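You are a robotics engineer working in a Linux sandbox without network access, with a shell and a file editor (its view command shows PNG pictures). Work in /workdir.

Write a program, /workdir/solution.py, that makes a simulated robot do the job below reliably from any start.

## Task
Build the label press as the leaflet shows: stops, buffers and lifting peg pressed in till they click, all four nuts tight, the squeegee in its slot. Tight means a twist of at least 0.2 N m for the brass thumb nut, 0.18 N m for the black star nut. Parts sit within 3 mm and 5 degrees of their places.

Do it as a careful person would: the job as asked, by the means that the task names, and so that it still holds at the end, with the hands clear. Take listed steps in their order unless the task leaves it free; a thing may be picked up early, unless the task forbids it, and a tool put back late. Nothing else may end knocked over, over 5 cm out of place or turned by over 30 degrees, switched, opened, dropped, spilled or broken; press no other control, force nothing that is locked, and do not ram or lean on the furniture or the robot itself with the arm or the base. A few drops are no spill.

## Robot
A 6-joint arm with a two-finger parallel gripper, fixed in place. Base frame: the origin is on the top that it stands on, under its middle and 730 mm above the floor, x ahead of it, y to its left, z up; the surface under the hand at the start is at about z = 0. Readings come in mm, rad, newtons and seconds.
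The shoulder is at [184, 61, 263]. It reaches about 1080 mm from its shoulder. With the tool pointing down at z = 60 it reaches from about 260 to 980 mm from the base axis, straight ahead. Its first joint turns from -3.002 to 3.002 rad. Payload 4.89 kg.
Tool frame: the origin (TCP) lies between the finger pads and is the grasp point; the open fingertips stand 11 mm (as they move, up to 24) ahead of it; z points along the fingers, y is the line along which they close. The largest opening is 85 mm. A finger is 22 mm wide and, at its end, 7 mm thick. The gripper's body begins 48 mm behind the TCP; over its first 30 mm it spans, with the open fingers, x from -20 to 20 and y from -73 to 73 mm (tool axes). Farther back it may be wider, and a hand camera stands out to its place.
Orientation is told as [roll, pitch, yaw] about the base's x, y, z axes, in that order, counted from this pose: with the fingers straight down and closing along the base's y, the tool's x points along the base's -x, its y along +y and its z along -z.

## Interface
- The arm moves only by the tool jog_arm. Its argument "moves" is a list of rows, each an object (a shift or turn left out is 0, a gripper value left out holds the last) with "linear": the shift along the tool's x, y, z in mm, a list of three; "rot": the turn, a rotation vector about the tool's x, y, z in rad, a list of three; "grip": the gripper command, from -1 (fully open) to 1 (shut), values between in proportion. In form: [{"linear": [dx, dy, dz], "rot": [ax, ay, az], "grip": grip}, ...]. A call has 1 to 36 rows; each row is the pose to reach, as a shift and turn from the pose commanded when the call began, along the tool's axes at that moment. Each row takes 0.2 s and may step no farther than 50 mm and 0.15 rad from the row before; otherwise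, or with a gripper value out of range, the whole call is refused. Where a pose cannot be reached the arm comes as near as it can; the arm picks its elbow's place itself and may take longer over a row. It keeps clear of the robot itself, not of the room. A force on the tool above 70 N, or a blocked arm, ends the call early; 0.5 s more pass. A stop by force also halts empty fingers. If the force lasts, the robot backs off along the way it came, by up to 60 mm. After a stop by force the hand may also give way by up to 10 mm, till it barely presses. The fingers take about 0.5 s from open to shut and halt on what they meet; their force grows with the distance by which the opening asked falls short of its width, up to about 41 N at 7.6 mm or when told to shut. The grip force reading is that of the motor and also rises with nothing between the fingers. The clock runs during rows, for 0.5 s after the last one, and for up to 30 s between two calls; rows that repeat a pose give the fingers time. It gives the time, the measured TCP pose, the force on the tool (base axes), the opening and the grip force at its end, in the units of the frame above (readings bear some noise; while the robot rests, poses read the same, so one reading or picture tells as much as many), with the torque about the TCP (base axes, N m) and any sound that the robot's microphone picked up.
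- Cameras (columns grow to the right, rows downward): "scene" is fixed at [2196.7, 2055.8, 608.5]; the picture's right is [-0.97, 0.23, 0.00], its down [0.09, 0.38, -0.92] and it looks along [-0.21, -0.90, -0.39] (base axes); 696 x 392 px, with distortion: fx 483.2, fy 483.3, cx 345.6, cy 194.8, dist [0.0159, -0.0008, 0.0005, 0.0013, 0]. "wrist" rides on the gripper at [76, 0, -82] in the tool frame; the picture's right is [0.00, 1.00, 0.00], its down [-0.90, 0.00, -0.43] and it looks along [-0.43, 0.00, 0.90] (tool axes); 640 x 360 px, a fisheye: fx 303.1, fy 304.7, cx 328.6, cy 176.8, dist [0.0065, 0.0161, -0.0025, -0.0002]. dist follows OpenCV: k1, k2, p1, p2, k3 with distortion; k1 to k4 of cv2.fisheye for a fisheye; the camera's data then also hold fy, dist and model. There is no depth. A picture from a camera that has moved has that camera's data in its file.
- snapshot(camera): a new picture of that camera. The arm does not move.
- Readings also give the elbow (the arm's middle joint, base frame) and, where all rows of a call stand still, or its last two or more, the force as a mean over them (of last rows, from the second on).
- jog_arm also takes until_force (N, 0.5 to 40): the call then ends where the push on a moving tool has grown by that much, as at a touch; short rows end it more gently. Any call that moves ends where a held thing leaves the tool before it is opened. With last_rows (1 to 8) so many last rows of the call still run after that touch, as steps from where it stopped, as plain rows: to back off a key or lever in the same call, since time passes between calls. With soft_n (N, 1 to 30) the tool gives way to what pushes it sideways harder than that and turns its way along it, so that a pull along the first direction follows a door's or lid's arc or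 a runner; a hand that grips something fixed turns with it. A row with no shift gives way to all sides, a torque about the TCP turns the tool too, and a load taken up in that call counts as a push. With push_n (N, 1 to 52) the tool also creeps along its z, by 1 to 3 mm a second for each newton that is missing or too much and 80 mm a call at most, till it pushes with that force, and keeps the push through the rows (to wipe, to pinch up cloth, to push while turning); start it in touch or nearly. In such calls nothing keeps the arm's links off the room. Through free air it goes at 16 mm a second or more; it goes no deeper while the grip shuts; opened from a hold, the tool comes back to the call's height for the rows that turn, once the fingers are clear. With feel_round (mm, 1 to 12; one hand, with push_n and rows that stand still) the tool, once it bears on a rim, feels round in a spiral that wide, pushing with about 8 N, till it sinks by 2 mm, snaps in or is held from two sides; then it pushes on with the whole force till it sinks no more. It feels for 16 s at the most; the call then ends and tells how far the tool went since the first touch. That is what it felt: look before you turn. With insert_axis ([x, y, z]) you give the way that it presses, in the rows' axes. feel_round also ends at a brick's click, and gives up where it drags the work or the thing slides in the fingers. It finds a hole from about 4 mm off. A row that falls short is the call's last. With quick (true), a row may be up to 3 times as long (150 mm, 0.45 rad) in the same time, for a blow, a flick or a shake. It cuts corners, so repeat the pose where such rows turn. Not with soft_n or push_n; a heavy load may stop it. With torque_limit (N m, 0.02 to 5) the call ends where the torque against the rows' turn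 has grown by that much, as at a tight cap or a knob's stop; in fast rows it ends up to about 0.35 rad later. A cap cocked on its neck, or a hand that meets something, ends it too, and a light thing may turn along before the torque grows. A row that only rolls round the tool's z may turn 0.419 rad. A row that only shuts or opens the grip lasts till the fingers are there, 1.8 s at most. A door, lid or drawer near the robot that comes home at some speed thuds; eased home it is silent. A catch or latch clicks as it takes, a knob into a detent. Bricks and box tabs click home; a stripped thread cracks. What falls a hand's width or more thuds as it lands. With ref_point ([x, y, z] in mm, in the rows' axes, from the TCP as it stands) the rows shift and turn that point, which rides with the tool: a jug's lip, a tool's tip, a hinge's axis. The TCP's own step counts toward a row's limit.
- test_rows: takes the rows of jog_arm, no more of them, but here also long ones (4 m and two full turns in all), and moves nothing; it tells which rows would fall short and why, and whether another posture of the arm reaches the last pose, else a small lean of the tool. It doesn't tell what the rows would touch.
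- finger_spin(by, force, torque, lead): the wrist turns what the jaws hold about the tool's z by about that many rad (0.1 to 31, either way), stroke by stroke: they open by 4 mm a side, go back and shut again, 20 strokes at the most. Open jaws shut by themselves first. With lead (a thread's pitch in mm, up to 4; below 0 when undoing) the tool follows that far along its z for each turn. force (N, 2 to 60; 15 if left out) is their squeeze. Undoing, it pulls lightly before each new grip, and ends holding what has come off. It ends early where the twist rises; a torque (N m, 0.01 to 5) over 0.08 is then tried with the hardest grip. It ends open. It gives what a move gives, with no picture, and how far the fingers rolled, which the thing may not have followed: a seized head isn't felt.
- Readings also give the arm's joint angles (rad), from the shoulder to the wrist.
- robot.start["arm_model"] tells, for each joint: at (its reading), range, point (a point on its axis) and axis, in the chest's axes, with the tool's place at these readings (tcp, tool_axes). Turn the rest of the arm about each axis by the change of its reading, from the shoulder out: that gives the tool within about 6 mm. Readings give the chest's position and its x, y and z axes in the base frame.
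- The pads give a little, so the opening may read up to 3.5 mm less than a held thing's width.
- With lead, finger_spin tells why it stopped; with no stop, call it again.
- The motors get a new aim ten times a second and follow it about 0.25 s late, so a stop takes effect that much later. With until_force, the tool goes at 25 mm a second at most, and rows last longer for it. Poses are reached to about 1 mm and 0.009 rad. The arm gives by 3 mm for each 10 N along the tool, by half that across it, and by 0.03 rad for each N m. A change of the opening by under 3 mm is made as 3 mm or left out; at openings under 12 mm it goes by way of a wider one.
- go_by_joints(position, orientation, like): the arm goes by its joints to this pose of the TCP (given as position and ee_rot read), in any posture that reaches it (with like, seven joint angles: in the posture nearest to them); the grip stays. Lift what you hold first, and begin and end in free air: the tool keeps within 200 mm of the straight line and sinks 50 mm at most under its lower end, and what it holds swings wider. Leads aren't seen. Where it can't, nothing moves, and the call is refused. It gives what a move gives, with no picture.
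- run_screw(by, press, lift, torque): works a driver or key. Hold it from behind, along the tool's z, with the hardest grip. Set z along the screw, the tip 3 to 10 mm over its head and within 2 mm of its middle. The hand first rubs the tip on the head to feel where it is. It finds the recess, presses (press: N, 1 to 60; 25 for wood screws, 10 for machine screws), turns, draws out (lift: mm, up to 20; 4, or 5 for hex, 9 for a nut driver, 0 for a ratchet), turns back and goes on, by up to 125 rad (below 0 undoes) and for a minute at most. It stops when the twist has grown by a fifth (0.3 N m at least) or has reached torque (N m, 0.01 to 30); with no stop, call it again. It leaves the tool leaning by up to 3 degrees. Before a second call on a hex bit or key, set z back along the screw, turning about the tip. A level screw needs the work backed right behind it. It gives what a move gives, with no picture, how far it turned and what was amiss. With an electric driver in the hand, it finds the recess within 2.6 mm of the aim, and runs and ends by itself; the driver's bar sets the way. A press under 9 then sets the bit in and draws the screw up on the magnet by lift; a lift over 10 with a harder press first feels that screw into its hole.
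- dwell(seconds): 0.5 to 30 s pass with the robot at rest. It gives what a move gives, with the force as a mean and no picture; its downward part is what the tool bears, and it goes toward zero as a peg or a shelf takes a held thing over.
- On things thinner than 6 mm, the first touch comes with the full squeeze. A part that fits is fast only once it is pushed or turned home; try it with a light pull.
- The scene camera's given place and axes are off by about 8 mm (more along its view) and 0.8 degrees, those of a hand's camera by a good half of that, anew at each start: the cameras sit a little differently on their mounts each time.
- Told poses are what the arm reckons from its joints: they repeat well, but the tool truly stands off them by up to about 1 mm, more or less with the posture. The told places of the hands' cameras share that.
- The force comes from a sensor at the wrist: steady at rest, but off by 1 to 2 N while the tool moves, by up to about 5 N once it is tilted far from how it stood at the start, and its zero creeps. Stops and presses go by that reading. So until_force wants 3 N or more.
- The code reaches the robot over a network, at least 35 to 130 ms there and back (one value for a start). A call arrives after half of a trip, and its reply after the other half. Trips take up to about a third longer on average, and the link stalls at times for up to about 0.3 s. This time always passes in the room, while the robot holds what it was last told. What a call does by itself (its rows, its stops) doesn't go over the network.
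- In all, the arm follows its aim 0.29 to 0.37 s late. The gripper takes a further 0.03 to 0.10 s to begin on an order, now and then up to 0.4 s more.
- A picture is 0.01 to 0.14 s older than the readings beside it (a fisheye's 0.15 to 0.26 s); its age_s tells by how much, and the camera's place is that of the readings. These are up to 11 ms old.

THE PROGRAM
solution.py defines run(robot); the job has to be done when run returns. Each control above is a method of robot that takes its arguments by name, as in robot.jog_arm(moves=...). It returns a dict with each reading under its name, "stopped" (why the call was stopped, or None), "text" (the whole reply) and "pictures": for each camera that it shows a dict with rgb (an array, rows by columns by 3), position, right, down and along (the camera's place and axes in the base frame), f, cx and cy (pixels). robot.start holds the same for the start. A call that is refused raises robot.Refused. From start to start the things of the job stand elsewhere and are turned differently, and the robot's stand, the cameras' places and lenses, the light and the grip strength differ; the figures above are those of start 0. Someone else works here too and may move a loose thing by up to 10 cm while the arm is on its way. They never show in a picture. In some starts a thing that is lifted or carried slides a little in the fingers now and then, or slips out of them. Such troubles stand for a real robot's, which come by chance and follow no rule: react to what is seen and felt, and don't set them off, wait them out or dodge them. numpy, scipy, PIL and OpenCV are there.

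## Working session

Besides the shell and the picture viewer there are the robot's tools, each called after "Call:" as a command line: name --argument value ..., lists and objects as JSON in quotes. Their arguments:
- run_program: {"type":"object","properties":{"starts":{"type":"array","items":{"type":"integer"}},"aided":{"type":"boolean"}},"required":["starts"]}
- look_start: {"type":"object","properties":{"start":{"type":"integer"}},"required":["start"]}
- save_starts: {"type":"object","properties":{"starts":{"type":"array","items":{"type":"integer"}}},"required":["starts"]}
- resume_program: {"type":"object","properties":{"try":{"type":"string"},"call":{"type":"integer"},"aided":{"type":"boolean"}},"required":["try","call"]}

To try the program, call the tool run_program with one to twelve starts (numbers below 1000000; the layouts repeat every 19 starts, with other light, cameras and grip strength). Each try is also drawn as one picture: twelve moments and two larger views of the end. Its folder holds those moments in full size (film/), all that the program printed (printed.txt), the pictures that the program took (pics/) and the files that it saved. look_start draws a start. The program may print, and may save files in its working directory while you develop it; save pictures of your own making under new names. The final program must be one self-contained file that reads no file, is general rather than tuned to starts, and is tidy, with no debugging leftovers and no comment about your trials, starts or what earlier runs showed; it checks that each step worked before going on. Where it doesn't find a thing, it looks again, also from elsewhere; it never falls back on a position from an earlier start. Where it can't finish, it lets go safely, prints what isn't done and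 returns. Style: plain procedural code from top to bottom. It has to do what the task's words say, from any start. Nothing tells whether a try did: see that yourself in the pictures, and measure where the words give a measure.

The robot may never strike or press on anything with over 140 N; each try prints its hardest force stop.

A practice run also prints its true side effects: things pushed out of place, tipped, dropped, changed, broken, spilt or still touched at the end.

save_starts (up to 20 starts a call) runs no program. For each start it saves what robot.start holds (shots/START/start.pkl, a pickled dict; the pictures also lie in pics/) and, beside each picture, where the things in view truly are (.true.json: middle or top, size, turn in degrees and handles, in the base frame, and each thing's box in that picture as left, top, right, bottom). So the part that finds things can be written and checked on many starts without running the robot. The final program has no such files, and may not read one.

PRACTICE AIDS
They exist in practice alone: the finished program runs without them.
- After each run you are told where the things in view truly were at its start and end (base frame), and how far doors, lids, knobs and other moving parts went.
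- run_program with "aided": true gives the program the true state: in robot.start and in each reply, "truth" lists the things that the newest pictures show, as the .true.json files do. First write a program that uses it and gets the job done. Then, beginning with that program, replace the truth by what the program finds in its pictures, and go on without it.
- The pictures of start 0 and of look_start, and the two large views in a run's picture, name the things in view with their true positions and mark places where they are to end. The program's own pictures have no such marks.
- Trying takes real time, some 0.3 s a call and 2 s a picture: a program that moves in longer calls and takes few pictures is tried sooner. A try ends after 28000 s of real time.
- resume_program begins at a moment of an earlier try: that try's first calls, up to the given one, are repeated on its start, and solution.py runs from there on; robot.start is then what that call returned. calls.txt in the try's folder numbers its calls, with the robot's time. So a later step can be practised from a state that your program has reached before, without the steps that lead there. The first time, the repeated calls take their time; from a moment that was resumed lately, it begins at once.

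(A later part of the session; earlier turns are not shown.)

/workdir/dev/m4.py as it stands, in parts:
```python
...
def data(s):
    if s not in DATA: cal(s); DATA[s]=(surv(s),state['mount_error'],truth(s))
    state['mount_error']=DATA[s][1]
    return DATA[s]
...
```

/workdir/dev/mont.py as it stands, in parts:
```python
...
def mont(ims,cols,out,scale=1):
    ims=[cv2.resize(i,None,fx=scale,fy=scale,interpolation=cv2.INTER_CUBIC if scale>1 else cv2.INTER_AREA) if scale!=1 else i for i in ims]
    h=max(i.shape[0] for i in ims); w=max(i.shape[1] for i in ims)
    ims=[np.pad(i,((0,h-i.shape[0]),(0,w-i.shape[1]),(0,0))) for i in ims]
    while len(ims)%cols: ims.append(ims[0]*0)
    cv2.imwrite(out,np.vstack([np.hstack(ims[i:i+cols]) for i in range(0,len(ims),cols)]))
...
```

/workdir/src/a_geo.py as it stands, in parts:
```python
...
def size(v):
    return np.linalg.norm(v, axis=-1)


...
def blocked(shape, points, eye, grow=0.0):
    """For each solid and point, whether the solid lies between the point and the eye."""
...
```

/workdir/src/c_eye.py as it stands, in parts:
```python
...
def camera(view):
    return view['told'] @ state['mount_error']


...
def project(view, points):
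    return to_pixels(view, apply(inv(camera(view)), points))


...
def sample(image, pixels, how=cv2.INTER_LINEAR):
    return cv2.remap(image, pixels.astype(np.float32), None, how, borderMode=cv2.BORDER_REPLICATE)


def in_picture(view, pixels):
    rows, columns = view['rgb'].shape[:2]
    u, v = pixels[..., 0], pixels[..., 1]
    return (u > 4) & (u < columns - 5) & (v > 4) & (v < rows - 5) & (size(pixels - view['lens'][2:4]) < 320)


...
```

```bash
cd /workdir; cat src/c_eye.py dev/mot.py
```

```text
from b_kinds import *
# ---------------------------------------------------------------- camera

MOUNT = pose((76.5, 0, -82.5), (0, -0.4467, 0)) @ flat(0, 0, 0, np.pi / 2)


def make_view(picture, tool_pose, gap):
    told = np.eye(4)
    told[:3, :3] = Rotation.from_matrix(np.c_[picture['right'], picture['down'], picture['along']]).as_matrix()
    told[:3, 3] = picture['position']
    return {'rgb': picture['rgb'].astype(np.float32), 'told': told, 'tool': tool_pose,
            'fingers': moved(finger_shape(gap) + HAND_BODY[:1], tool_pose),
            'lens': (picture['f'], picture['fy'], picture['cx'], picture['cy'], picture['dist'])}


def camera(view):
    return view['told'] @ state['mount_error']


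def bend(k, angle):
    square = angle * angle
    return 1 + square * (k[0] + square * (k[1] + square * (k[2] + square * k[3])))


def to_pixels(view, q):
    """The pixels of points given in the camera's frame."""
    fx, fy, cx, cy, k = view['lens']
    r = np.hypot(q[..., 0], q[..., 1]) + 1e-9
    angle = np.arctan2(r, q[..., 2])
    scale = angle * bend(k, angle) / r
    return np.stack([fx * scale * q[..., 0] + cx, fy * scale * q[..., 1] + cy], -1)


def project(view, points):
    return to_pixels(view, apply(inv(camera(view)), points))


def sight_lines(view, pixels):
    fx, fy, cx, cy, k = view['lens']
    x, y = (pixels[..., 0] - cx) / fx, (pixels[..., 1] - cy) / fy
    angle = r = np.hypot(x, y) + 1e-9
    for _ in range(6):
        angle = r / bend(k, angle)
    return np.stack([np.sin(angle) * x / r, np.sin(angle) * y / r, np.cos(angle)], -1) @ camera(view)[:3, :3].T


def on_level(view, pixels, z):
    """The points at height z that these pixels show."""
    eye, lines = camera(view)[:3, 3], sight_lines(view, np.asarray(pixels, float))
    return eye + lines * (z - eye[2]) / np.minimum(lines[..., 2:], -1e-3)


def sample(image, pixels, how=cv2.INTER_LINEAR):
    return cv2.remap(image, pixels.astype(np.float32), None, how, borderMode=cv2.BORDER_REPLICATE)


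def in_picture(view, pixels):
    rows, columns = view['rgb'].shape[:2]
    u, v = pixels[..., 0], pixels[..., 1]
    return (u > 4) & (u < columns - 5) & (v > 4) & (v < rows - 5) & (size(pixels - view['lens'][2:4]) < 320)


# ---------------------------------------------------------------- measuring by edges

def solid_edges(solid, eye, pitch):
    """Points along a solid's edges, each with the edge's direction and the normals of the two faces at it."""
    sort, place, half = solid
    eye = apply(inv(place), eye)

    def along(length):
        count = int(np.clip(2 * length / pitch, 2, 40))
        return (2 * np.arange(1, count + 1) / (count + 1) - 1) * length

    rows = []
    if sort == 'box':
        for a, b, c in ((X, Y, Z), (Y, Z, X), (Z, X, Y)):
            t, i, j = grid(along(half @ a), (-1, 1), (-1, 1)).T[..., None]
            rows.append((t * a + (i * b + j * c) * half, a + 0 * t, i * b, j * c))
    else:
        count = int(np.clip(2 * np.pi * half[0] / pitch, 20, 48))
        angle, end = grid(np.arange(count) * 2 * np.pi / count, (-1, 1)).T[..., None]
        out = np.cos(angle) * X + np.sin(angle) * Y
        rows.append(((out + end * Z) * half, np.cross(Z, out), end * Z, out if sort == 'rod' else end * Z))
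        if sort == 'rod' and size(eye[:2]) > 2 * half[0]:
            toward, cosine = unit(eye * (1, 1, 0)), half[0] / size(eye[:2])
            t, side = grid(along(half[2]), (-1, 1)).T[..., None]
            out = cosine * toward + side * np.sqrt(1 - cosine ** 2) * np.cross(Z, toward)
            rows.append((out * half + t * Z, Z + 0 * t, out + 0.2 * toward, out - 0.2 * toward))
    points, ways, first, second = (np.concatenate(column) for column in zip(*rows))
    toward = unit(eye - points)
    faces = np.sort([(first * toward).sum(1), (second * toward).sum(1)], 0)
    keep = (faces[1] > 0) & ((faces[0] < 0) | (faces[0] > 0.08))
    return apply(place, points[keep]), ways[keep] @ place[:3, :3].T


def visible_edges(view, shape, T, others=()):
    """The points on a shape's edges that a view shows, their pixels, and the edges' normals in the picture."""
    eye = camera(view)[:3, 3]
    shape = moved(shape, T)
    rows = [solid_edges(solid, eye, size(eye - T[:3, 3]) / 90) for solid in shape]
    points, ways = (np.concatenate(column) for column in zip(*rows))
    owner = np.repeat(np.arange(len(shape)), [len(row[0]) for row in rows])
    pixels = project(view, points)
    steps = project(view, points + 0.5 * ways) - pixels
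    keep = in_picture(view, pixels) & (size(steps) > 0.12)
    points, pixels, steps, owner = points[keep], pixels[keep], steps[keep], owner[keep]
    is_hole = np.array([solid[0] == 'hole' for solid in shape])
    toward = unit(eye - points)
    covers = blocked(shape, points + 1.5 * toward * is_hole[owner, None], eye, 0.3)
    covers[owner, np.arange(len(owner))] = False
    keep = ~covers[~is_hole].any(0) & ~blocked(view['fingers'], points, eye, 1.2).any(0)
    if others:
        keep &= ~blocked(solids(others), points + 2.5 * toward, eye, 0.6).any(0)
    return apply(inv(T), points[keep]), pixels[keep], unit(steps[keep, ::-1] * (1, -1))


def find_edges(view, pixels, normals, reach):
    """For each pixel, the offset along its normal to the likeliest edge, and that edge's strength."""
    steps = np.arange(-reach - 2, reach + 2.01, 0.5)
    across = normals[:, None, ::-1] * (1, -1)
    line = pixels[:, None] + steps[:, None] * normals[:, None]
    profile = sum(sample(view['rgb'], line + side * across, cv2.INTER_CUBIC) for side in (-1, 0, 1)) / 3
    slope = size(profile[:, 3:] + profile[:, 2:-1] - profile[:, 1:-2] - profile[:, :-3]) / 2
    steps = steps[1:-4] + 0.75
    left, middle, right = slope[:, :-2], slope[:, 1:-1], slope[:, 2:]
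    score = np.where((middle >= left) & (middle > right), np.sqrt(middle) * np.exp(-(steps / reach) ** 2), 0)
    at = np.arange(len(score)), score.argmax(1)
    between = 0.5 * (left[at] - right[at]) / np.minimum(left[at] - 2 * middle[at] + right[at], -1e-6)
    return steps[at[1]] + 0.5 * np.clip(between, -1, 1), np.where(score[at] > 0, middle[at], 0)


def fit(views, shape, T, slack, others=(), reaches=(4, 2.5, 1.5), calibrate=False):
    """Move a shape till its edges lie on those in the views; gives its pose and the share of edges found.

    The slack tells how far it may shift along and turn about each of its own axes. With calibrate, the camera's
    seat on its mount is corrected too."""
    first, stiffness = T, 1 / np.square(np.r_[slack, [10] * 3 + [0.015] * 3 if calibrate else [1e-6] * 6])
    for reach in reaches:
        rows, misses, count = [], [], 0
        for view in views:
            points, pixels, normals = visible_edges(view, shape, T, others)
            if len(points) == 0:
                continue
            miss, strength = find_edges(view, pixels, normals, reach)
            seen = inv(camera(view)) @ T
            q = apply(seen, points)
            pull = np.stack([((to_pixels(view, q + 0.01 * e) - pixels) * normals).sum(1) * 100 for e in (X, Y, Z)], 1)
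            own = pull @ seen[:3, :3]
            rows.append(np.c_[own, np.cross(points, own), -pull, -np.cross(q, pull)][strength > 7])
            misses.append(miss[strength > 7])
            count += len(points)
        if count < 12:
            return first, 0.0
        J, miss = np.concatenate(rows), np.concatenate(misses)
        gone = inv(first) @ T
        gone, step = np.r_[gone[:3, 3], turn_of(gone), np.zeros(6)], np.zeros(12)
        for width in (0.8, 0.6, 0.45, 0.3, 0.25, 0.25):
            weighted = J.T / (1 + ((miss - J @ step) / (width * reach)) ** 2) ** 2
            step = np.linalg.solve(weighted @ J + np.diag(stiffness), weighted @ miss - stiffness * gone)
        T = T @ pose(step[:3], step[3:6])
        if calibrate:
            state['mount_error'] = state['mount_error'] @ pose(step[6:9], step[9:])
    return T, float((np.abs(miss - J @ step) < 0.8).sum() / count)
from vis import *
# ---------------------------------------------------------------- arm

DOWN = np.diag([-1.0, 1, -1, 1])


def hand_pose(position, yaw, lean=0.0):
    """The tool with its fingers down, turned by yaw and leaning about the line along which they close."""
    return flat(*position, yaw) @ pose(turn=(0, lean, 0)) @ DOWN


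def shifted(T, shift):
    return pose(shift) @ T


def arm_at(T):
    """The wrist's last joint angle and the arm's links, as (end, end, radius), with the tool at T; None if out of reach."""
    along = T[:3, 2]
    wrist3 = T[:3, 3] - 242 * along
    foot = np.array([60.0, 0, 263])
    dx, dy, _ = wrist3 - foot
    if np.hypot(dx, dy) < 200:
        return None
    swing = np.arctan2(dy, dx) - np.arcsin(134 / np.hypot(dx, dy))
    out = np.array([np.cos(swing), np.sin(swing), 0])
    side = np.cross(Z, out)
    link = unit(np.cross(along, side))
    wrist2 = wrist3 - 100 * link
    wrist1 = wrist2 - 127 * side
    far, high = (wrist1 - foot) @ out, wrist1[2] - foot[2]
    span = np.hypot(far, high)
    if not 125 < span < 800 or far < 20:
        return None
    rise = np.arctan2(high, far) + np.arccos((425 ** 2 + span ** 2 - 392 ** 2) / (2 * 425 * span))
    elbow = foot + 7 * side + 425 * (np.cos(rise) * out + np.sin(rise) * Z)
    roll = np.arctan2(np.cross(-link, T[:3, 0]) @ along, -link @ T[:3, 0])
    return roll, [(elbow, wrist1, 40), (wrist1 - 20 * side, wrist2, 42), (wrist2 - 10 * link, wrist3 + 10 * link, 42),
                  (wrist3 - 20 * along, wrist3 + 100 * along, 42)]


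def tool():
    reading = state['reading']
    T = np.eye(4)
    T[:3, :3] = Rotation.from_euler('xyz', reading['ee_rot']).as_matrix()
    T[:3, 3] = reading['position']
    return T @ DOWN


def call(control, **arguments):
    state['reading'] = getattr(state['robot'], control)(**arguments)
    return state['reading']


def row(move):
    return {'linear': move[:3, 3].tolist(), 'rot': turn_of(move).tolist()}


def lean_and_yaw(T):
    """Split a tool's orientation into a lean (a level rotation vector) and a yaw that the wrist can reach."""
    axis = np.cross(-Z, T[:3, 2])
    lean = unit(axis) * np.arctan2(np.linalg.norm(axis), -T[2, 2])
    yaw = yaw_of(pose(turn=-lean) @ T @ DOWN)
    arm = arm_at(T)
    middle = np.arctan2(T[1, 3], T[0, 3] - 60) - 0.3 - (arm[0] if arm else 0)
    return lean, middle + wrap(yaw - middle)


def path(start, end, pace=45.0):
    (lean0, yaw0), (lean1, yaw1) = lean_and_yaw(start), lean_and_yaw(end)
    turn = np.hypot(np.linalg.norm(lean1 - lean0), yaw1 - yaw0)
    count = int(np.ceil(max(np.linalg.norm(end[:3, 3] - start[:3, 3]) / pace, turn / 0.135, 1)))
    return [pose(start[:3, 3] + t * (end[:3, 3] - start[:3, 3]), lean0 + t * (lean1 - lean0))
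            @ flat(0, 0, 0, yaw0 + t * (yaw1 - yaw0)) @ DOWN for t in np.arange(1, count + 1) / count]


def go(*targets, pace=45.0, rest=2, **options):
    """Move through the targets in straight lines; tells why the move was stopped, or None."""
    poses = [tool()]
    for target in targets:
        poses += path(poses[-1], target, pace)
    poses += [poses[-1]] * rest
    for first in range(0, len(poses) - 1, 36):
        rows = [row(inv(poses[first]) @ T) for T in poses[first + 1:first + 37]]
        if call('jog_arm', moves=rows, **options)['stopped']:
            return state['reading']['stopped']
    return None


def settle(target):
    """Go to a pose and make up for what the arm falls short."""
    stopped = go(target)
    for _ in range(3):
        miss = inv(tool()) @ target
        if stopped or (np.linalg.norm(miss[:3, 3]) < 0.7 and np.linalg.norm(turn_of(miss)) < 0.008):
            break
        stopped = go(target)
    return stopped


def set_gap(gap):
    grip = float(np.clip(1 - gap / 42.5, -1, 1))
    return call('jog_arm', moves=[{'grip': grip}] * 2)['finger_gap']


def look():
    picture = state['robot'].snapshot(camera='wrist')['pictures']['wrist']
    return make_view(picture, state['reading']['finger_gap'])


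def camera_on(point, distance, yaw, lean):
    """The tool pose from which the camera looks at a point."""
    T = hand_pose((0, 0, 0), yaw, lean)
    return shifted(T, point - apply(T @ MOUNT, distance * Z))
```

```bash
cd /workdir; cat dev/d2.py dev/m4.py dev/gt.py dev/mont.py; cat dev/xp.py | head -150
```

```text
import sys; sys.path.insert(0,'/workdir/src'); sys.path.insert(0,'/workdir/dev')
from c_eye import *
import json,glob,pickle
from mont import mont
from truths import truth
from scipy.spatial import cKDTree
np.set_printoptions(precision=2,suppress=True,linewidth=200)
def loadrun(d,gaps=None):
    out=[]
    for i,f in enumerate(sorted(glob.glob(d+'/pics/*wrist.png'),key=lambda x:int(x.split('/')[-1].split('_')[0]))):
        j=json.load(open(f[:-3]+'json')); j['rgb']=cv2.imread(f)[:,:,::-1].copy()
        v=make_view(j,np.eye(4),85); v=make_view(j,v['told']@inv(MOUNT),(gaps or {}).get(i,85)); v['file']=f; out.append(v)
    return out
def surv(s): return loadrun(glob.glob(f'/workdir/runs/0[01][09]_start{s}')[0])
def rundir(n): return glob.glob(f'/workdir/runs/{n}*')[0]
NAME={'base':'press base','shim':'blue shim','keeper':'keeper plate','block':'white bearing block','stop':'red lay stop','buffer':'black buffer','lifting peg':'yellow lifting peg','thumb nut':'brass thumb nut','star nut':'black star nut','hinge bar':'hinge bar','screen':'label screen','strip':'orange clamp strip','squeegee':'small squeegee','fittings board':'fittings board','screen board':'screen board','leaflet':'press leaflet'}
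KIND={v:k for k,v in NAME.items()}
def middle(kind):
    c=corners(SHAPES[kind]); m=(c.min(0)+c.max(0))/2
    if kind=='leaflet': m=np.array([-96,0,133.])
    if kind=='base': m[2]=26
    return m
def tpose(t):
    k=KIND[t['name']]; return flat(*t['centre'],np.radians(t['yaw']-90))@pose(-middle(k))
LEVEL=[20,20,0.01,1e-4,1e-4,0.2]
def overlay(view,items,scale=3,crop=None,others=(),pad=15):
    im=cv2.resize(np.clip(view['rgb'],0,255).astype(np.uint8)[:,:,::-1],None,fx=scale,fy=scale,interpolation=cv2.INTER_CUBIC).copy()
    allp=[np.zeros((0,2))]
    for shape,T in items:
        p,px,n=visible_edges(view,shape,T,others); allp.append(px)
        for q in px: cv2.circle(im,(int(round((q[0]+.5)*scale-.5)),int(round((q[1]+.5)*scale-.5))),1 if scale>2 else 0,(0,255,0) if scale>2 else (255,0,255),-1)
    if crop:
        a=np.concatenate(allp)
        if len(a)==0: return im[:10,:10]
        x0,y0=np.maximum(a.min(0)-pad,0).astype(int); x1,y1=(a.max(0)+pad).astype(int)
        im=im[y0*scale:y1*scale,x0*scale:x1*scale]
    return im
def cal(s):
    f=f'/workdir/dev/cal_{s}.pkl'
    try: B,state['mount_error']=pickle.load(open(f,'rb'))
    except FileNotFoundError:
        V=surv(s); state['mount_error']=np.eye(4)
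        B=tpose([t for t in truth(s) if t['name']=='press base'][0])
        B,q=fit([V[i] for i in (8,9,10,12,13,14,15)],SHAPES['base'],B,LEVEL,reaches=(14,10,7,5,3,2,1.5),calibrate=True)
        print(s,'cal',state['mount_error'][:3,3],turn_of(state['mount_error'])*1000,B[:3,3],round(q,2))
        pickle.dump((B,state['mount_error']),open(f,'wb'))
    return B
def fitdims(sets,make,reaches=(3,2,1.5,1.5),prior=3.0,show=True,**kw):
    """sets: list of (views,T,mount_error,others); make(**dims)->shape. poses are level-fitted alongside."""
    names=list(kw); x=np.array(list(kw.values()),float); x0=x.copy(); n0=len(x); sets=[list(s) for s in sets]
    mk=lambda x:make(**dict(zip(names,x)))
    for reach in reaches:
        J=[];r=[]; shape=mk(x); pert=[mk(x+0.02*np.eye(n0)[k]) for k in range(n0)]
        for si,(views,T,me,others) in enumerate(sets):
            state['mount_error']=me
            for v in views:
                p,px,n=visible_edges(v,shape,T,others)
                if len(p)==0: continue
                d,s=find_edges(v,px,n,reach); ok=s>6; p,px,n,d=p[ok],px[ok],n[ok],d[ok]
                if len(p)==0: continue
                eye=apply(inv(T),camera(v)[:3,3]); pitch=size(eye)/90
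                allp=lambda sh:[solid_edges(so,eye,pitch)[0] for so in sh]
                A=allp(shape); idx=cKDTree(np.concatenate(A)).query(p)[1]
                Jv=np.zeros((len(p),n0+3*len(sets)))
                for k in range(n0):
                    B=np.concatenate([b if len(b)==len(a) and (len(a)==0 or abs(a-b).max()<0.1) else a for a,b in zip(A,allp(pert[k]))])
                    Jv[:,k]=((project(v,apply(T,B[idx]))-px)*n).sum(1)/0.02
                for k,D in enumerate([flat(.02,0,0),flat(0,.02,0),flat(0,0,0,.0002)]): Jv[:,n0+3*si+k]=((project(v,apply(T@D,p))-px)*n).sum(1)/0.02
                J.append(Jv); r.append(d)
        J=np.concatenate(J); r=np.concatenate(r); dx=np.zeros(J.shape[1]); gone=np.r_[x-x0,np.zeros(3*len(sets))]
        for it in range(6):
            e=r-J@dx; w=1/(1+(e/(0.25*reach))**2)
            H=(J*w[:,None]).T@J+np.eye(len(dx))/prior**2
            dx=np.linalg.solve(H,(J*w[:,None]).T@r-gone/prior**2)
        x=x+dx[:n0]
        for si,s in enumerate(sets): a=dx[n0+3*si:]; s[1]=s[1]@flat(a[0],a[1],0,a[2]/100)
    sd=np.sqrt(np.diag(np.linalg.inv(H)))*0.5
    print('n',len(r),'med',np.median(abs(e)).round(3),' '.join(f'{a}={b:.2f}({c:.2f})' for a,b,c in zip(names,x,sd)))
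    return mk(x),sets
from d2 import *
import inspect
KW=lambda f:{k:p.default for k,p in inspect.signature(f).parameters.items()}
DATA={}
def data(s):
    if s not in DATA: cal(s); DATA[s]=(surv(s),state['mount_error'],truth(s))
    state['mount_error']=DATA[s][1]
    return DATA[s]
def sets_for(kind,shape,idx,starts,lying=False,z=9,test=lambda t:True,flip=(0,)):
    out=[]
    for s in starts:
        V,me,TT=data(s)
        for t in TT:
            if t['name']==NAME[kind] and (t['tilt']>85)==lying and test(t):
                c=[]
                for f in flip:
                    T=flat(*t['centre'][:2],z,np.radians(t['yaw']-90)+f) if lying else tpose(t)
                    if z is not None: T[2,3]=z
                    c.append(fit([V[i] for i in idx],shape,T,LEVEL,reaches=(5,3,2)))
                T,q=max(c,key=lambda a:a[1])
                if q>0.5: out.append(([V[i] for i in idx],T,me,()))
    print(kind,len(out),end=' ')
    return out
lie=lambda sh,r,c,tilt=0:moved(sh,pose((0,0,r),(0,np.pi/2+tilt/50,0))@pose((0,0,-c)))
if __name__=='__main__':
    G=(0,3,7,8,11,12,14,15,16,18); Q=(4,5,6,7); F4=(0,np.pi/2,np.pi,-np.pi/2)
    def stop(h=11,r=7,l=9,sr=3.8,z=7,tilt=0): return lie([rod(0,0,0,h,r),rod(0,0,-l,0,sr)],z,1,tilt)
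    def buf(h=13,r=9,l=9,sr=3.8,z=9,tilt=0): return lie([rod(0,0,0,h,r),rod(0,0,-l,0,sr)],z,2,tilt)
    def peg(h=24,r=11,a=13,nr=7.7,l=10,sr=3.8,z=11,tilt=0): return lie([rod(0,0,a,h,r),rod(0,0,0,a,nr),rod(0,0,-l,0,sr)],z,7,tilt)
    ims=[]
    def show(sh,sets):
        for st in sets[:2]:
            state['mount_error']=st[2]; v=min(st[0],key=lambda v:size(camera(v)[:3,3]-st[1][:3,3])); ims.append(cv2.resize(overlay(v,[(sh,st[1])],6,True,pad=6),(300,300)))
    for k,f in(('stop',stop),('buffer',buf),('lifting peg',peg)):
        show(*fitdims(sets_for(k,f(),Q,G,True,flip=F4),f,**KW(f)))
    def nt(r=12.8,b=4.15,h=16,z=6,br=7): return [rod(0,0,z,h,r),rod(0,0,0,z,br),hole(0,0,0,h,b)]
    show(*fitdims(sets_for('thumb nut',nt(),Q,G),nt,**KW(nt)))
    kw=KW(nt); kw['b']=3.15; show(*fitdims(sets_for('star nut',nt(b=3.15),Q,G),nt,**kw))
    def blk(g=4.5,h=14.6,f=5.5,r=4.65): return [box(g*k,33*k,-13,13,0,h) for k in SIDES]+[box(-g,g,-13,13,0,f)]+[hole(22*k,0,0,h,r) for k in SIDES]
    show(*fitdims(sets_for('block',blk(),Q,G),blk,**KW(blk)))
    def bar(a=-10,b=10,h=20,s=45,sh=8,L=85,su=31,sr=3,st=44,az=10,ar=4,al=111): return [box(a,b,-L,L,0,h),box(b,s,-L,L,0,sh)]+[rod(su,45*k,sh,st,sr) for k in SIDES]+moved([rod(0,az,-al,-L,ar),rod(0,az,L,al,ar)],pose(turn=(np.pi/2,0,0)))
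    show(*fitdims(sets_for('hinge bar',bar(),(1,16,17,18,19),G),bar,**KW(bar)))
    def fb(a=105,b=135,L=130,t=21,r0=-47,r1=-3,w=4,RL=115,rt=17,hr=4.75,hu=120,z=9): return [box(-150,150,-135,135,0,z),box(a,b,-L,L,z,t),box(r0-w,r0+w,-RL,RL,z,rt),box(r1-w,r1+w,-RL,RL,z,rt)]+[hole(hu,y,9,t,hr) for x,y in RACK_HOLES]
    fitdims(sets_for('fittings board',fb(),(3,4,5,6,7),range(19),z=0),fb,**KW(fb))
    def sb(a=-131,b=-29,c=96,d=114,t=23,w=5,e=4,r0=134,r1=166,rv=60,rt=17,z=9): return [box(-170,170,-135,135,0,z),box(a,b,c,c+w,z,t),box(a,b,d-w,d,z,t),box(a,a+e,c+w,d-w,z,t),box(b-e,b,c+w,d-w,z,t)]+[box(r0,r1,(rv-4)*k,(rv+4)*k,z,rt) for k in SIDES]
    fitdims(sets_for('screen board',sb(),(1,16,17,18,19),(2,8,11,12,13,14,17),z=0),sb,**KW(sb))
    mont(ims,7,'v.png')
from m4 import *
def rest_pose(kind,yaw,x,y):
    r={'stop':(7,1,0),'buffer':(9,2,0),'lifting peg':(11,7,0.05)}[kind]
    return flat(x,y,9+r[0],yaw)@pose(turn=(0,np.pi/2+r[2],0))@pose((0,0,-r[1]))
def ground_truth(s):
    f=f'/workdir/dev/gt_{s}.pkl'
    V,me,TT=data(s)
    try: return pickle.load(open(f,'rb'))
    except FileNotFoundError: pass
    out=[]
    for t in TT:
        k=KIND.get(t['name'])
        if k is None or any(k==a and size(apply(T,middle(k))-t['centre'])<8 for a,T,q in out): continue
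        views=[V[i] for i in ((3,4,5,6,7) if t['centre'][1]>-300 else (1,16,17,18,19))] if k!='base' else V[8:11]
        c=[]
        if k in('stop','buffer','lifting peg') and t['tilt']>45:
            for a in range(4):
                T=rest_pose(k,np.radians(t['yaw'])+a*np.pi/2,*t['centre'][:2]); c.append(fit(views,SHAPES[k],T,[1,3,3,.3,.1,1e-4],reaches=(5,3,2)))
        elif k=='strip' and t['tilt'] not in(0,180):
            for a in range(8):
                T=flat(*t['centre'],np.radians(t['yaw']-90))@pose(turn=np.radians(t['tilt'])*np.array([np.cos(a*np.pi/4),np.sin(a*np.pi/4),0]))@pose((0,0,-4)); c.append(fit(views,SHAPES[k],T,[3,3,3,.1,.1,.1],reaches=(5,3,2)))
        elif k=='leaflet': c.append((tpose(t),1))
        else: c.append(fit(views,SHAPES[k],tpose(t),[3,3,.5,1e-4,1e-4,.05],reaches=(4,2)))
        T,q=max(c,key=lambda a:a[1]); out.append((k,T,q))
    pickle.dump(out,open(f,'wb')); return out
if __name__=='__main__':
    S={}
    PT={'base':[(x,y,14) for x in(-100,-50,90) for y in(-50,0,40) if not(x==-50 and y!=0)],'fittings board':[(-25,y,9) for y in(-60,0,60)]+[(-140,y,9) for y in range(-100,101,25)],'shim':[(x,y,5) for x in(-10,0,10) for y in(-7,7)],'keeper':[(x,y,8) for x in(-10,0,10) for y in(-7,7)],'block':[(x,y,14.8) for x in(-12,12) for y in(-7,7)],
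    'thumb nut':[(8,0,16),(-8,0,16),(0,8,16),(0,-8,16)],'hinge bar':[(0,y,20) for y in(-60,0,60)]+[(25,y,8) for y in(-70,0,70)],'screen':[(x,y,18) for x in(-50,0,50) for y in(-74,74)],'strip':[(0,y,8) for y in(-60,-20,20,60)],'squeegee':[(x,0,57) for x in(-30,0,30)],'stop':[(0,0,11)],'buffer':[(0,0,12)],'lifting peg':[(0,0,23)]}
    PT['star nut']=PT['thumb nut']
    for s in range(19):
        V,me,TT=data(s); G=ground_truth(s)
        print(s,len(G),[(k,round(q,2)) for k,T,q in G if q<0.55])
        B=cal(s); P=apply(B,[(x,y,0) for x in(-100,0,100) for y in(-140,140)]); white=np.median(sample(V[2]['rgb'],project(V[2],P)[None])[0],0); white/=white.mean()
        S.setdefault('WB',[]).append((s,0,white*100,100))
        for i in (1,3,4,5,6,7,8,16,17,18,19):
            v=V[i]; ref=np.median(v['rgb'].mean(2)); allsh=[so for k,T,q in G for so in moved(SHAPES[k],T)]
            items=[(k,apply(T,PT[k] if abs(T[2,2])>.7 or k not in('stop','buffer','lifting peg') else [(0,0,4 if k!='lifting peg' else 17)])) for k,T,q in G if k in PT]
            items+=[('mesh',apply(T,[(x,y,1) for x in(-55,55) for y in(-40,0,40)])) for k,T,q in G if k=='screen']+[('table',P)]+[('rack',apply(T,[(110,y,21) for y in(-88,0,88)])) for k,T,q in G if k=='fittings board']
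            for k,p in items:
                px=project(v,p); ok=in_picture(v,px)&~blocked(v['fingers'],p,camera(v)[:3,3],5).any(0)&(size(px-(328,180))<230)
                for c in sample(cv2.blur(v['rgb'],(3,3)),px[None])[0][ok]: S.setdefault(k,[]).append((s,i,c/white,ref))
    pickle.dump(S,open('col.pkl','wb'))
    for k,L in S.items():
        c=np.array([l[2] for l in L]); ref=np.array([l[3] for l in L]); hsv=cv2.cvtColor((c/255).astype(np.float32)[None],cv2.COLOR_RGB2HSV)[0]
        h=(hsv[:,0]+30)%360-30; pc=lambda a:np.percentile(a,[1,10,50,90,99])
        print(f'{k:15s}{len(L):5d} H',pc(h).round(),'S',pc(hsv[:,1]),'V',pc(hsv[:,2]),'V/ref',pc(hsv[:,2]*255/ref))
import cv2,glob,sys,numpy as np
def mont(ims,cols,out,scale=1):
    ims=[cv2.resize(i,None,fx=scale,fy=scale,interpolation=cv2.INTER_CUBIC if scale>1 else cv2.INTER_AREA) if scale!=1 else i for i in ims]
    h=max(i.shape[0] for i in ims); w=max(i.shape[1] for i in ims)
    ims=[np.pad(i,((0,h-i.shape[0]),(0,w-i.shape[1]),(0,0))) for i in ims]
    while len(ims)%cols: ims.append(ims[0]*0)
    cv2.imwrite(out,np.vstack([np.hstack(ims[i:i+cols]) for i in range(0,len(ims),cols)]))
if __name__=='__main__':
    run=sys.argv[1]; idx=eval(sys.argv[2]); cols=int(sys.argv[3]); sc=float(sys.argv[4]) if len(sys.argv)>4 else 1
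    f=sorted(glob.glob(f'/workdir/runs/{run}*/pics/*wrist.png'),key=lambda x:int(x.split('/')[-1].split('_')[0]))
    ims=[]
    for i in idx:
        im=cv2.imread(f[i])
        if len(sys.argv)>5:
            x0,y0,x1,y1=eval(sys.argv[5]); im=im[y0:y1,x0:x1].copy()
        cv2.putText(im,f'{i}:'+f[i].split('/')[-1][:-10],(2,12),0,0.4,(0,255,255),1)
        ims.append(im)
    mont(ims,cols,'/workdir/dev/v.png',sc)
from mot import *
from shapes import *
import pickle
np.set_printoptions(precision=2,suppress=True,linewidth=200)
NAME={'base':'press base','shim':'blue shim','keeper':'keeper plate','block':'white bearing block','stop':'red lay stop','buffer':'black buffer','peg':'yellow lifting peg','brass':'brass thumb nut','star':'black star nut','bar':'hinge bar','screen':'label screen','strip':'orange clamp strip','squeegee':'small squeegee'}
def begin(robot):
    state['robot']=robot; state['reading']=robot.start
    global call
def tlook():
    s=state['robot'].snapshot(camera='wrist')
    v=make_view(s['pictures']['wrist'],state['reading']['finger_gap']); v['truth']=s.get('truth',[])
    return v
def tpose(t,kind):
    c=np.array(t['centre'],float); yaw=np.radians(t['yaw']-90)
    off={'base':(0,0,26),'shim':(0,0,2.5),'keeper':(0,0,4),'block':(0,0,7.3),'stop':(0,0,1),'buffer':(0,0,2),'peg':(0,0,7),'brass':(0,0,8),'star':(0,0,8),'bar':(17.5,0,22),'screen':(0,0,9),'strip':(0,0,4),'squeegee':(0,0,29)}[kind]
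    return flat(*c,yaw)@pose(-np.array(off,float))
def tfind(v,kind,near=None):
    c=[t for t in v['truth'] if t['name']==NAME[kind]]
    if near is not None: c.sort(key=lambda t:np.linalg.norm(np.array(t['centre'][:2])-near[:2]))
    return tpose(c[0],kind) if c else None
def say(tag,text=False):
    r=state['reading']
    print(tag,'t',r['time'],r['position'],r['ee_rot'],'F',r['contact_force'],'M',r['moment'],'gap',r['finger_gap'],r['grip_force'],'|',r['stopped'])
    if text: print('   >>',[l for l in r['text'].split('\n') if l.split(':')[0] not in ('time','position','ee_rot','contact_force','moment','finger_gap','grip_force','joint angles','elbow','chest position','chest axes') and not l.startswith('joints allow')])
LEVEL=[20,20,0.01,1e-4,1e-4,0.2]
def calibrate(B):
    views=[]
    for yaw,lean,d in [(0,0.447,260),(-1.57,0.447,280),(-3.0,0,300),(-3.0,0.35,280),(-1.57,0,280),(0,0.15,280),(1.2,0.25,280)]:
        go(camera_on(B[:3,3]+[0,0,10],d,yaw,lean)); views.append(tlook())
    B,q=fit(views,BASE,B,LEVEL,reaches=(12,8,5,3,2,1.5),calibrate=True)
    print('cal',state['mount_error'][:3,3],turn_of(state['mount_error'])*1000,'base',B[:3,3],yaw_of(B),q)
    return B
def up(z=160):
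    T=tool(); go(shifted(T,[0,0,max(0,z-T[2,3])]))
def over(T,z=160): return shifted(T,[0,0,z-T[2,3]])
import builtins
def print(*a): builtins.print(*a,file=open('log.txt','a'))
def loadcal():
    B,state['mount_error']=pickle.load(open('/workdir/dev/cal.pkl','rb')); state['B']=B; return B
def pick(kind,near,grip,width,sym=(0,),high=110,guess=None):
    near=np.array(near,float)
    go(camera_on(np.r_[near,20],220,0,0.3)); v=tlook()
    P=guess if guess is not None else tfind(v,kind,near); P,q=fit([v],SH[kind],P,LEVEL)
    P=min((P@flat(0,0,0,s) for s in sym),key=lambda P:abs(arm_at(P@grip)[0]-0.0))
    G=P@grip; print('== pick',kind,P[:3,3],yaw_of(P),q)
    set_gap(width+12)
    go(over(G,high)); settle(shifted(G,[0,0,25])); v=tlook()
    P,q=fit([v],SH[kind],P,LEVEL); G=P@grip; print('close',P[:3,3],yaw_of(P),q)
    go(G,pace=8,until_force=10); say('at'); set_gap(0); say('grip')
    H=inv(tool())@P
    go(over(G,high)); say('lifted',True)
    return H
def inhand(kind,H):
    v=state['v']=tlook()
    Pn,q=fit([v],SH[kind],tool()@H,[1,1,.15,.01,.01,.02]); H2=inv(tool())@Pn; print('in hand',(inv(H)@H2)[:3,3],turn_of(inv(H)@H2),q)
    return H2
def place(kind,H,Q,hover,force=8,high=110,width=None,deeper=3):
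    G=Q@inv(H); go(over(G,high)); settle(shifted(G,[0,0,hover]))
    H=inhand(kind,H); B0=state['B']; B,q=fit([state['v']],BASE,B0,LEVEL,[(SH[kind],tool()@H)]); print('base',(inv(B0)@B)[:3,3],yaw_of(inv(B0)@B),q); Q=B@inv(B0)@Q; G=Q@inv(H); settle(shifted(G,[0,0,hover])); say('hover'); print('aim',G[:3,3],'miss',(inv(Q)@tool()@H)[:3,3],turn_of(inv(Q)@tool()@H))
    go(shifted(G,[0,0,-deeper]),pace=3,rest=0,until_force=force); say('touch',True); print('short',(inv(Q)@tool()@H)[:3,3]); tlook()
    return H
def leave(kind,width,Q,high=110):
    set_gap(width+6); say('open',True); go(over(tool(),high)); v=tlook()
    print([t for t in v['truth'] if t['name']==NAME[kind] and np.linalg.norm(t['centre'][:2]-Q[:2,3])<40])
def press(Q,top,yaw=0):
    set_gap(0); G=hand_pose(apply(Q,[0,0,top+24]),yaw); settle(shifted(G,[0,0,8]))
    go(shifted(G,[0,0,-3]),pace=2,rest=0,until_force=4); say('ptouch',True)
    for k in range(10):
        call('jog_arm',moves=[{'linear':[0,0,2]}]*3); say('push',True)
        if 'snap' in state['reading']['text']: break
    go(over(G,100)); v=tlook(); print([t for t in v['truth'] if np.linalg.norm(t['centre'][:2]-Q[:2,3])<10])
def grip_at(x,y,tipz,width,yaw,lean=0): return hand_pose((x,y,tipz),yaw,lean)@pose((0,0,-fingertip(width)))
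```

```bash
cd /workdir; python3 dev/mont.py 010_start15 "[0,1,2,3,4,5]" 2 1.3
```

```text
(no output)
```

View /workdir/dev/v.png

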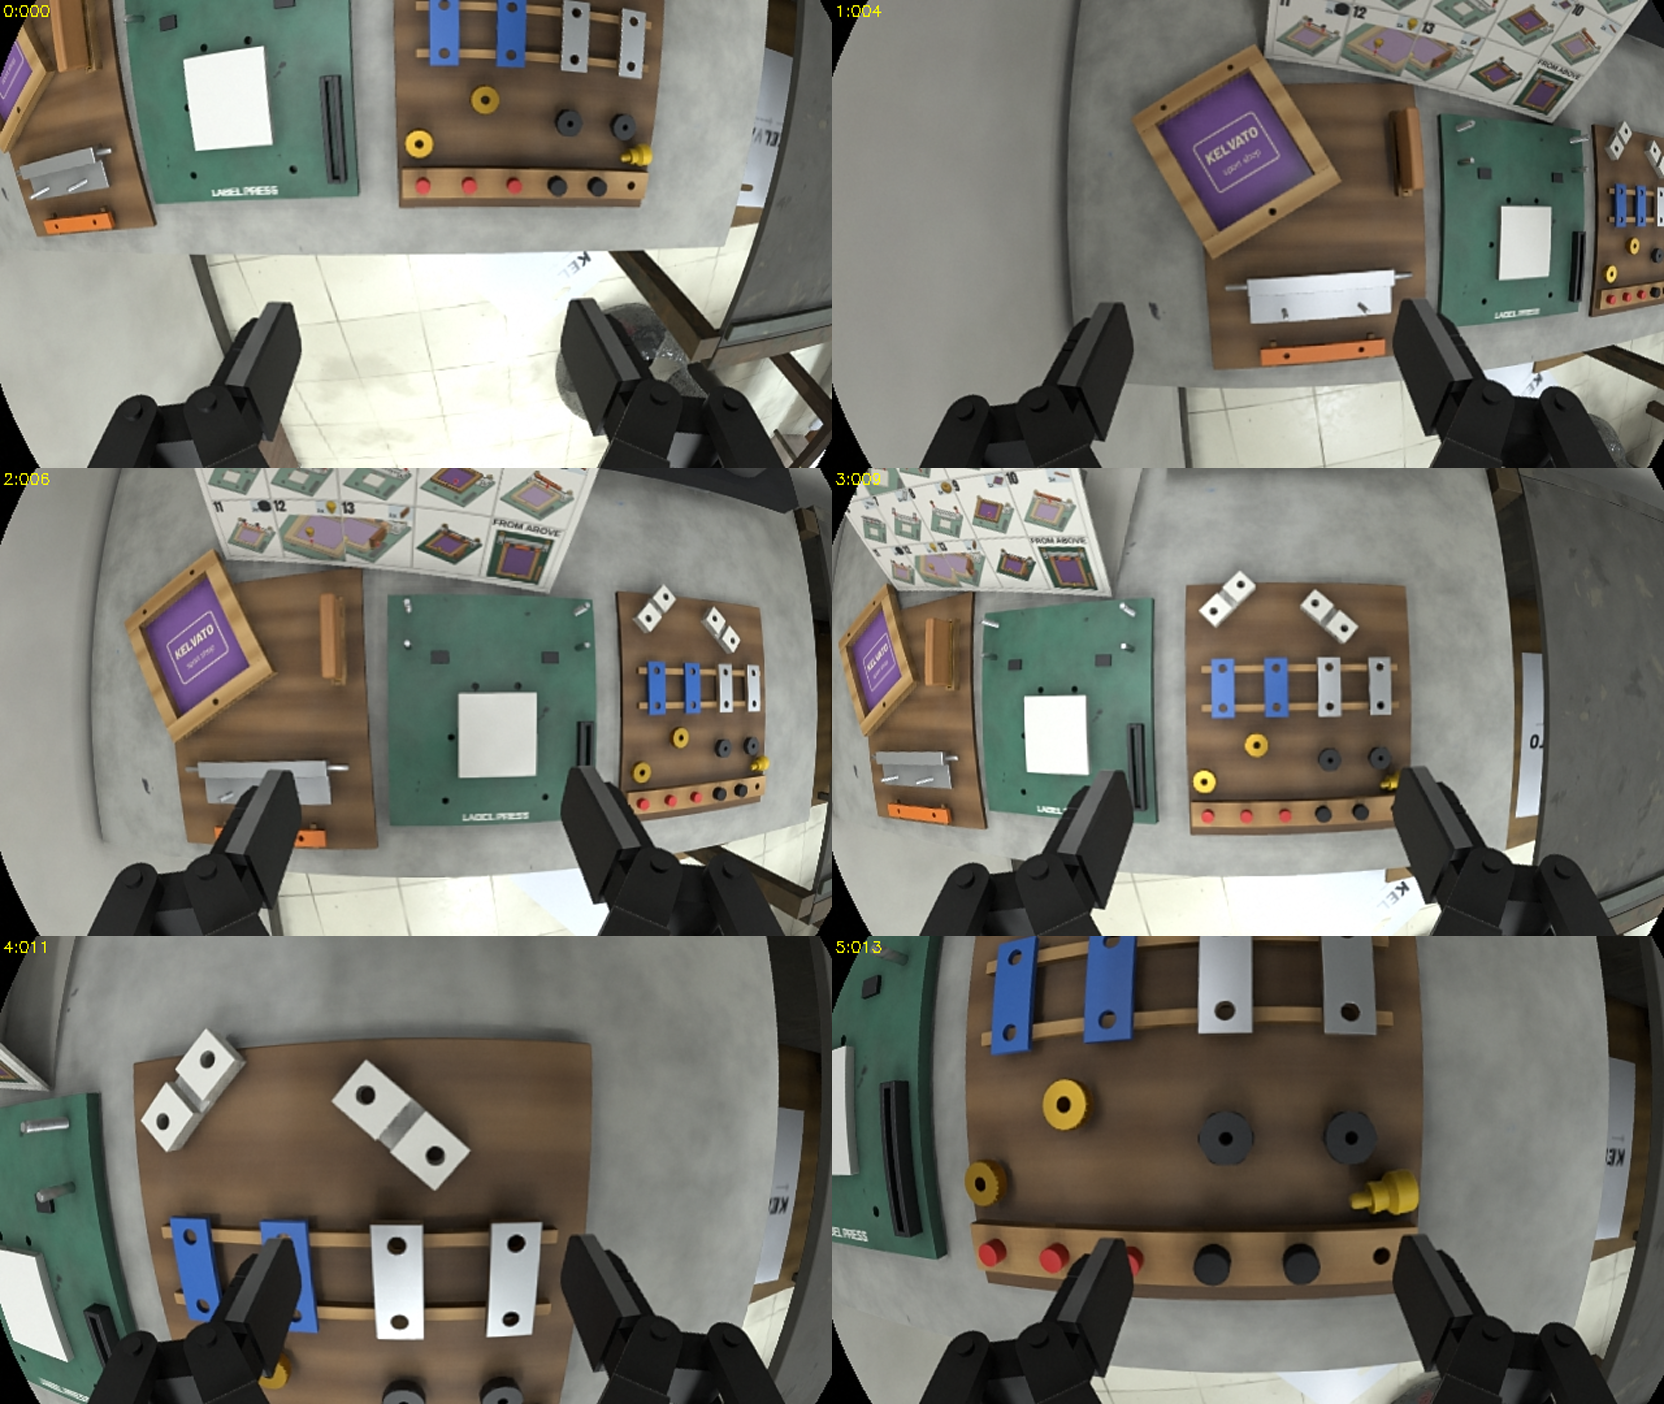

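View /workdir/start0/pics/000_scene.png

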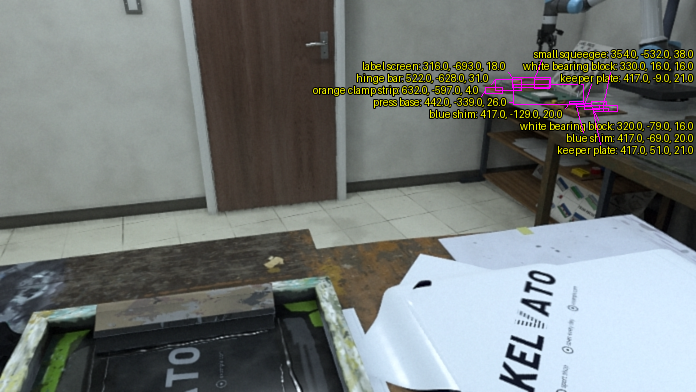

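```bash
cd /workdir/dev; cat > o2.py <<'E'
from m4 import *
import sys
ims=[]
for s in eval(sys.argv[1]):
    V,me,TT=data(s)
    # ortho at z=12 of views 1,2,3
    xs=np.arange(150,700,1.25); ys=np.arange(-950,130,1.25)
    P=np.stack(list(np.meshgrid(xs,ys,indexing='ij'))+[np.full((len(xs),len(ys)),14.)],-1)
    out=np.zeros(P.shape,np.float32); best=np.full(P.shape[:2],1e9)
    for i in (1,2,3):
        v=V[i]; px=project(v,P); d=size(P[...,:2]-camera(v)[:2,3]); d[~in_picture(v,px)]=1e8
        b=blocked(v['fingers'],P.reshape(-1,3),camera(v)[:3,3],3).any(0).reshape(d.shape); d[b]+=1e4
        m=d<best; out[m]=sample(v['rgb'],px)[m]; best=np.minimum(best,d)
    im=out.clip(0,255).astype(np.uint8)[:,:,::-1].copy(); cv2.putText(im,str(s),(5,25),0,1,(0,0,255),2); ims.append(im)
mont(ims,2,'v.png')
E
python3 o2.py "range(0,8)"; cp v.png v1.png; python3 o2.py "range(8,16)"; cp v.png v2.png;  python3 o2.py "range(16,19)"
```

```text
(no output)
```

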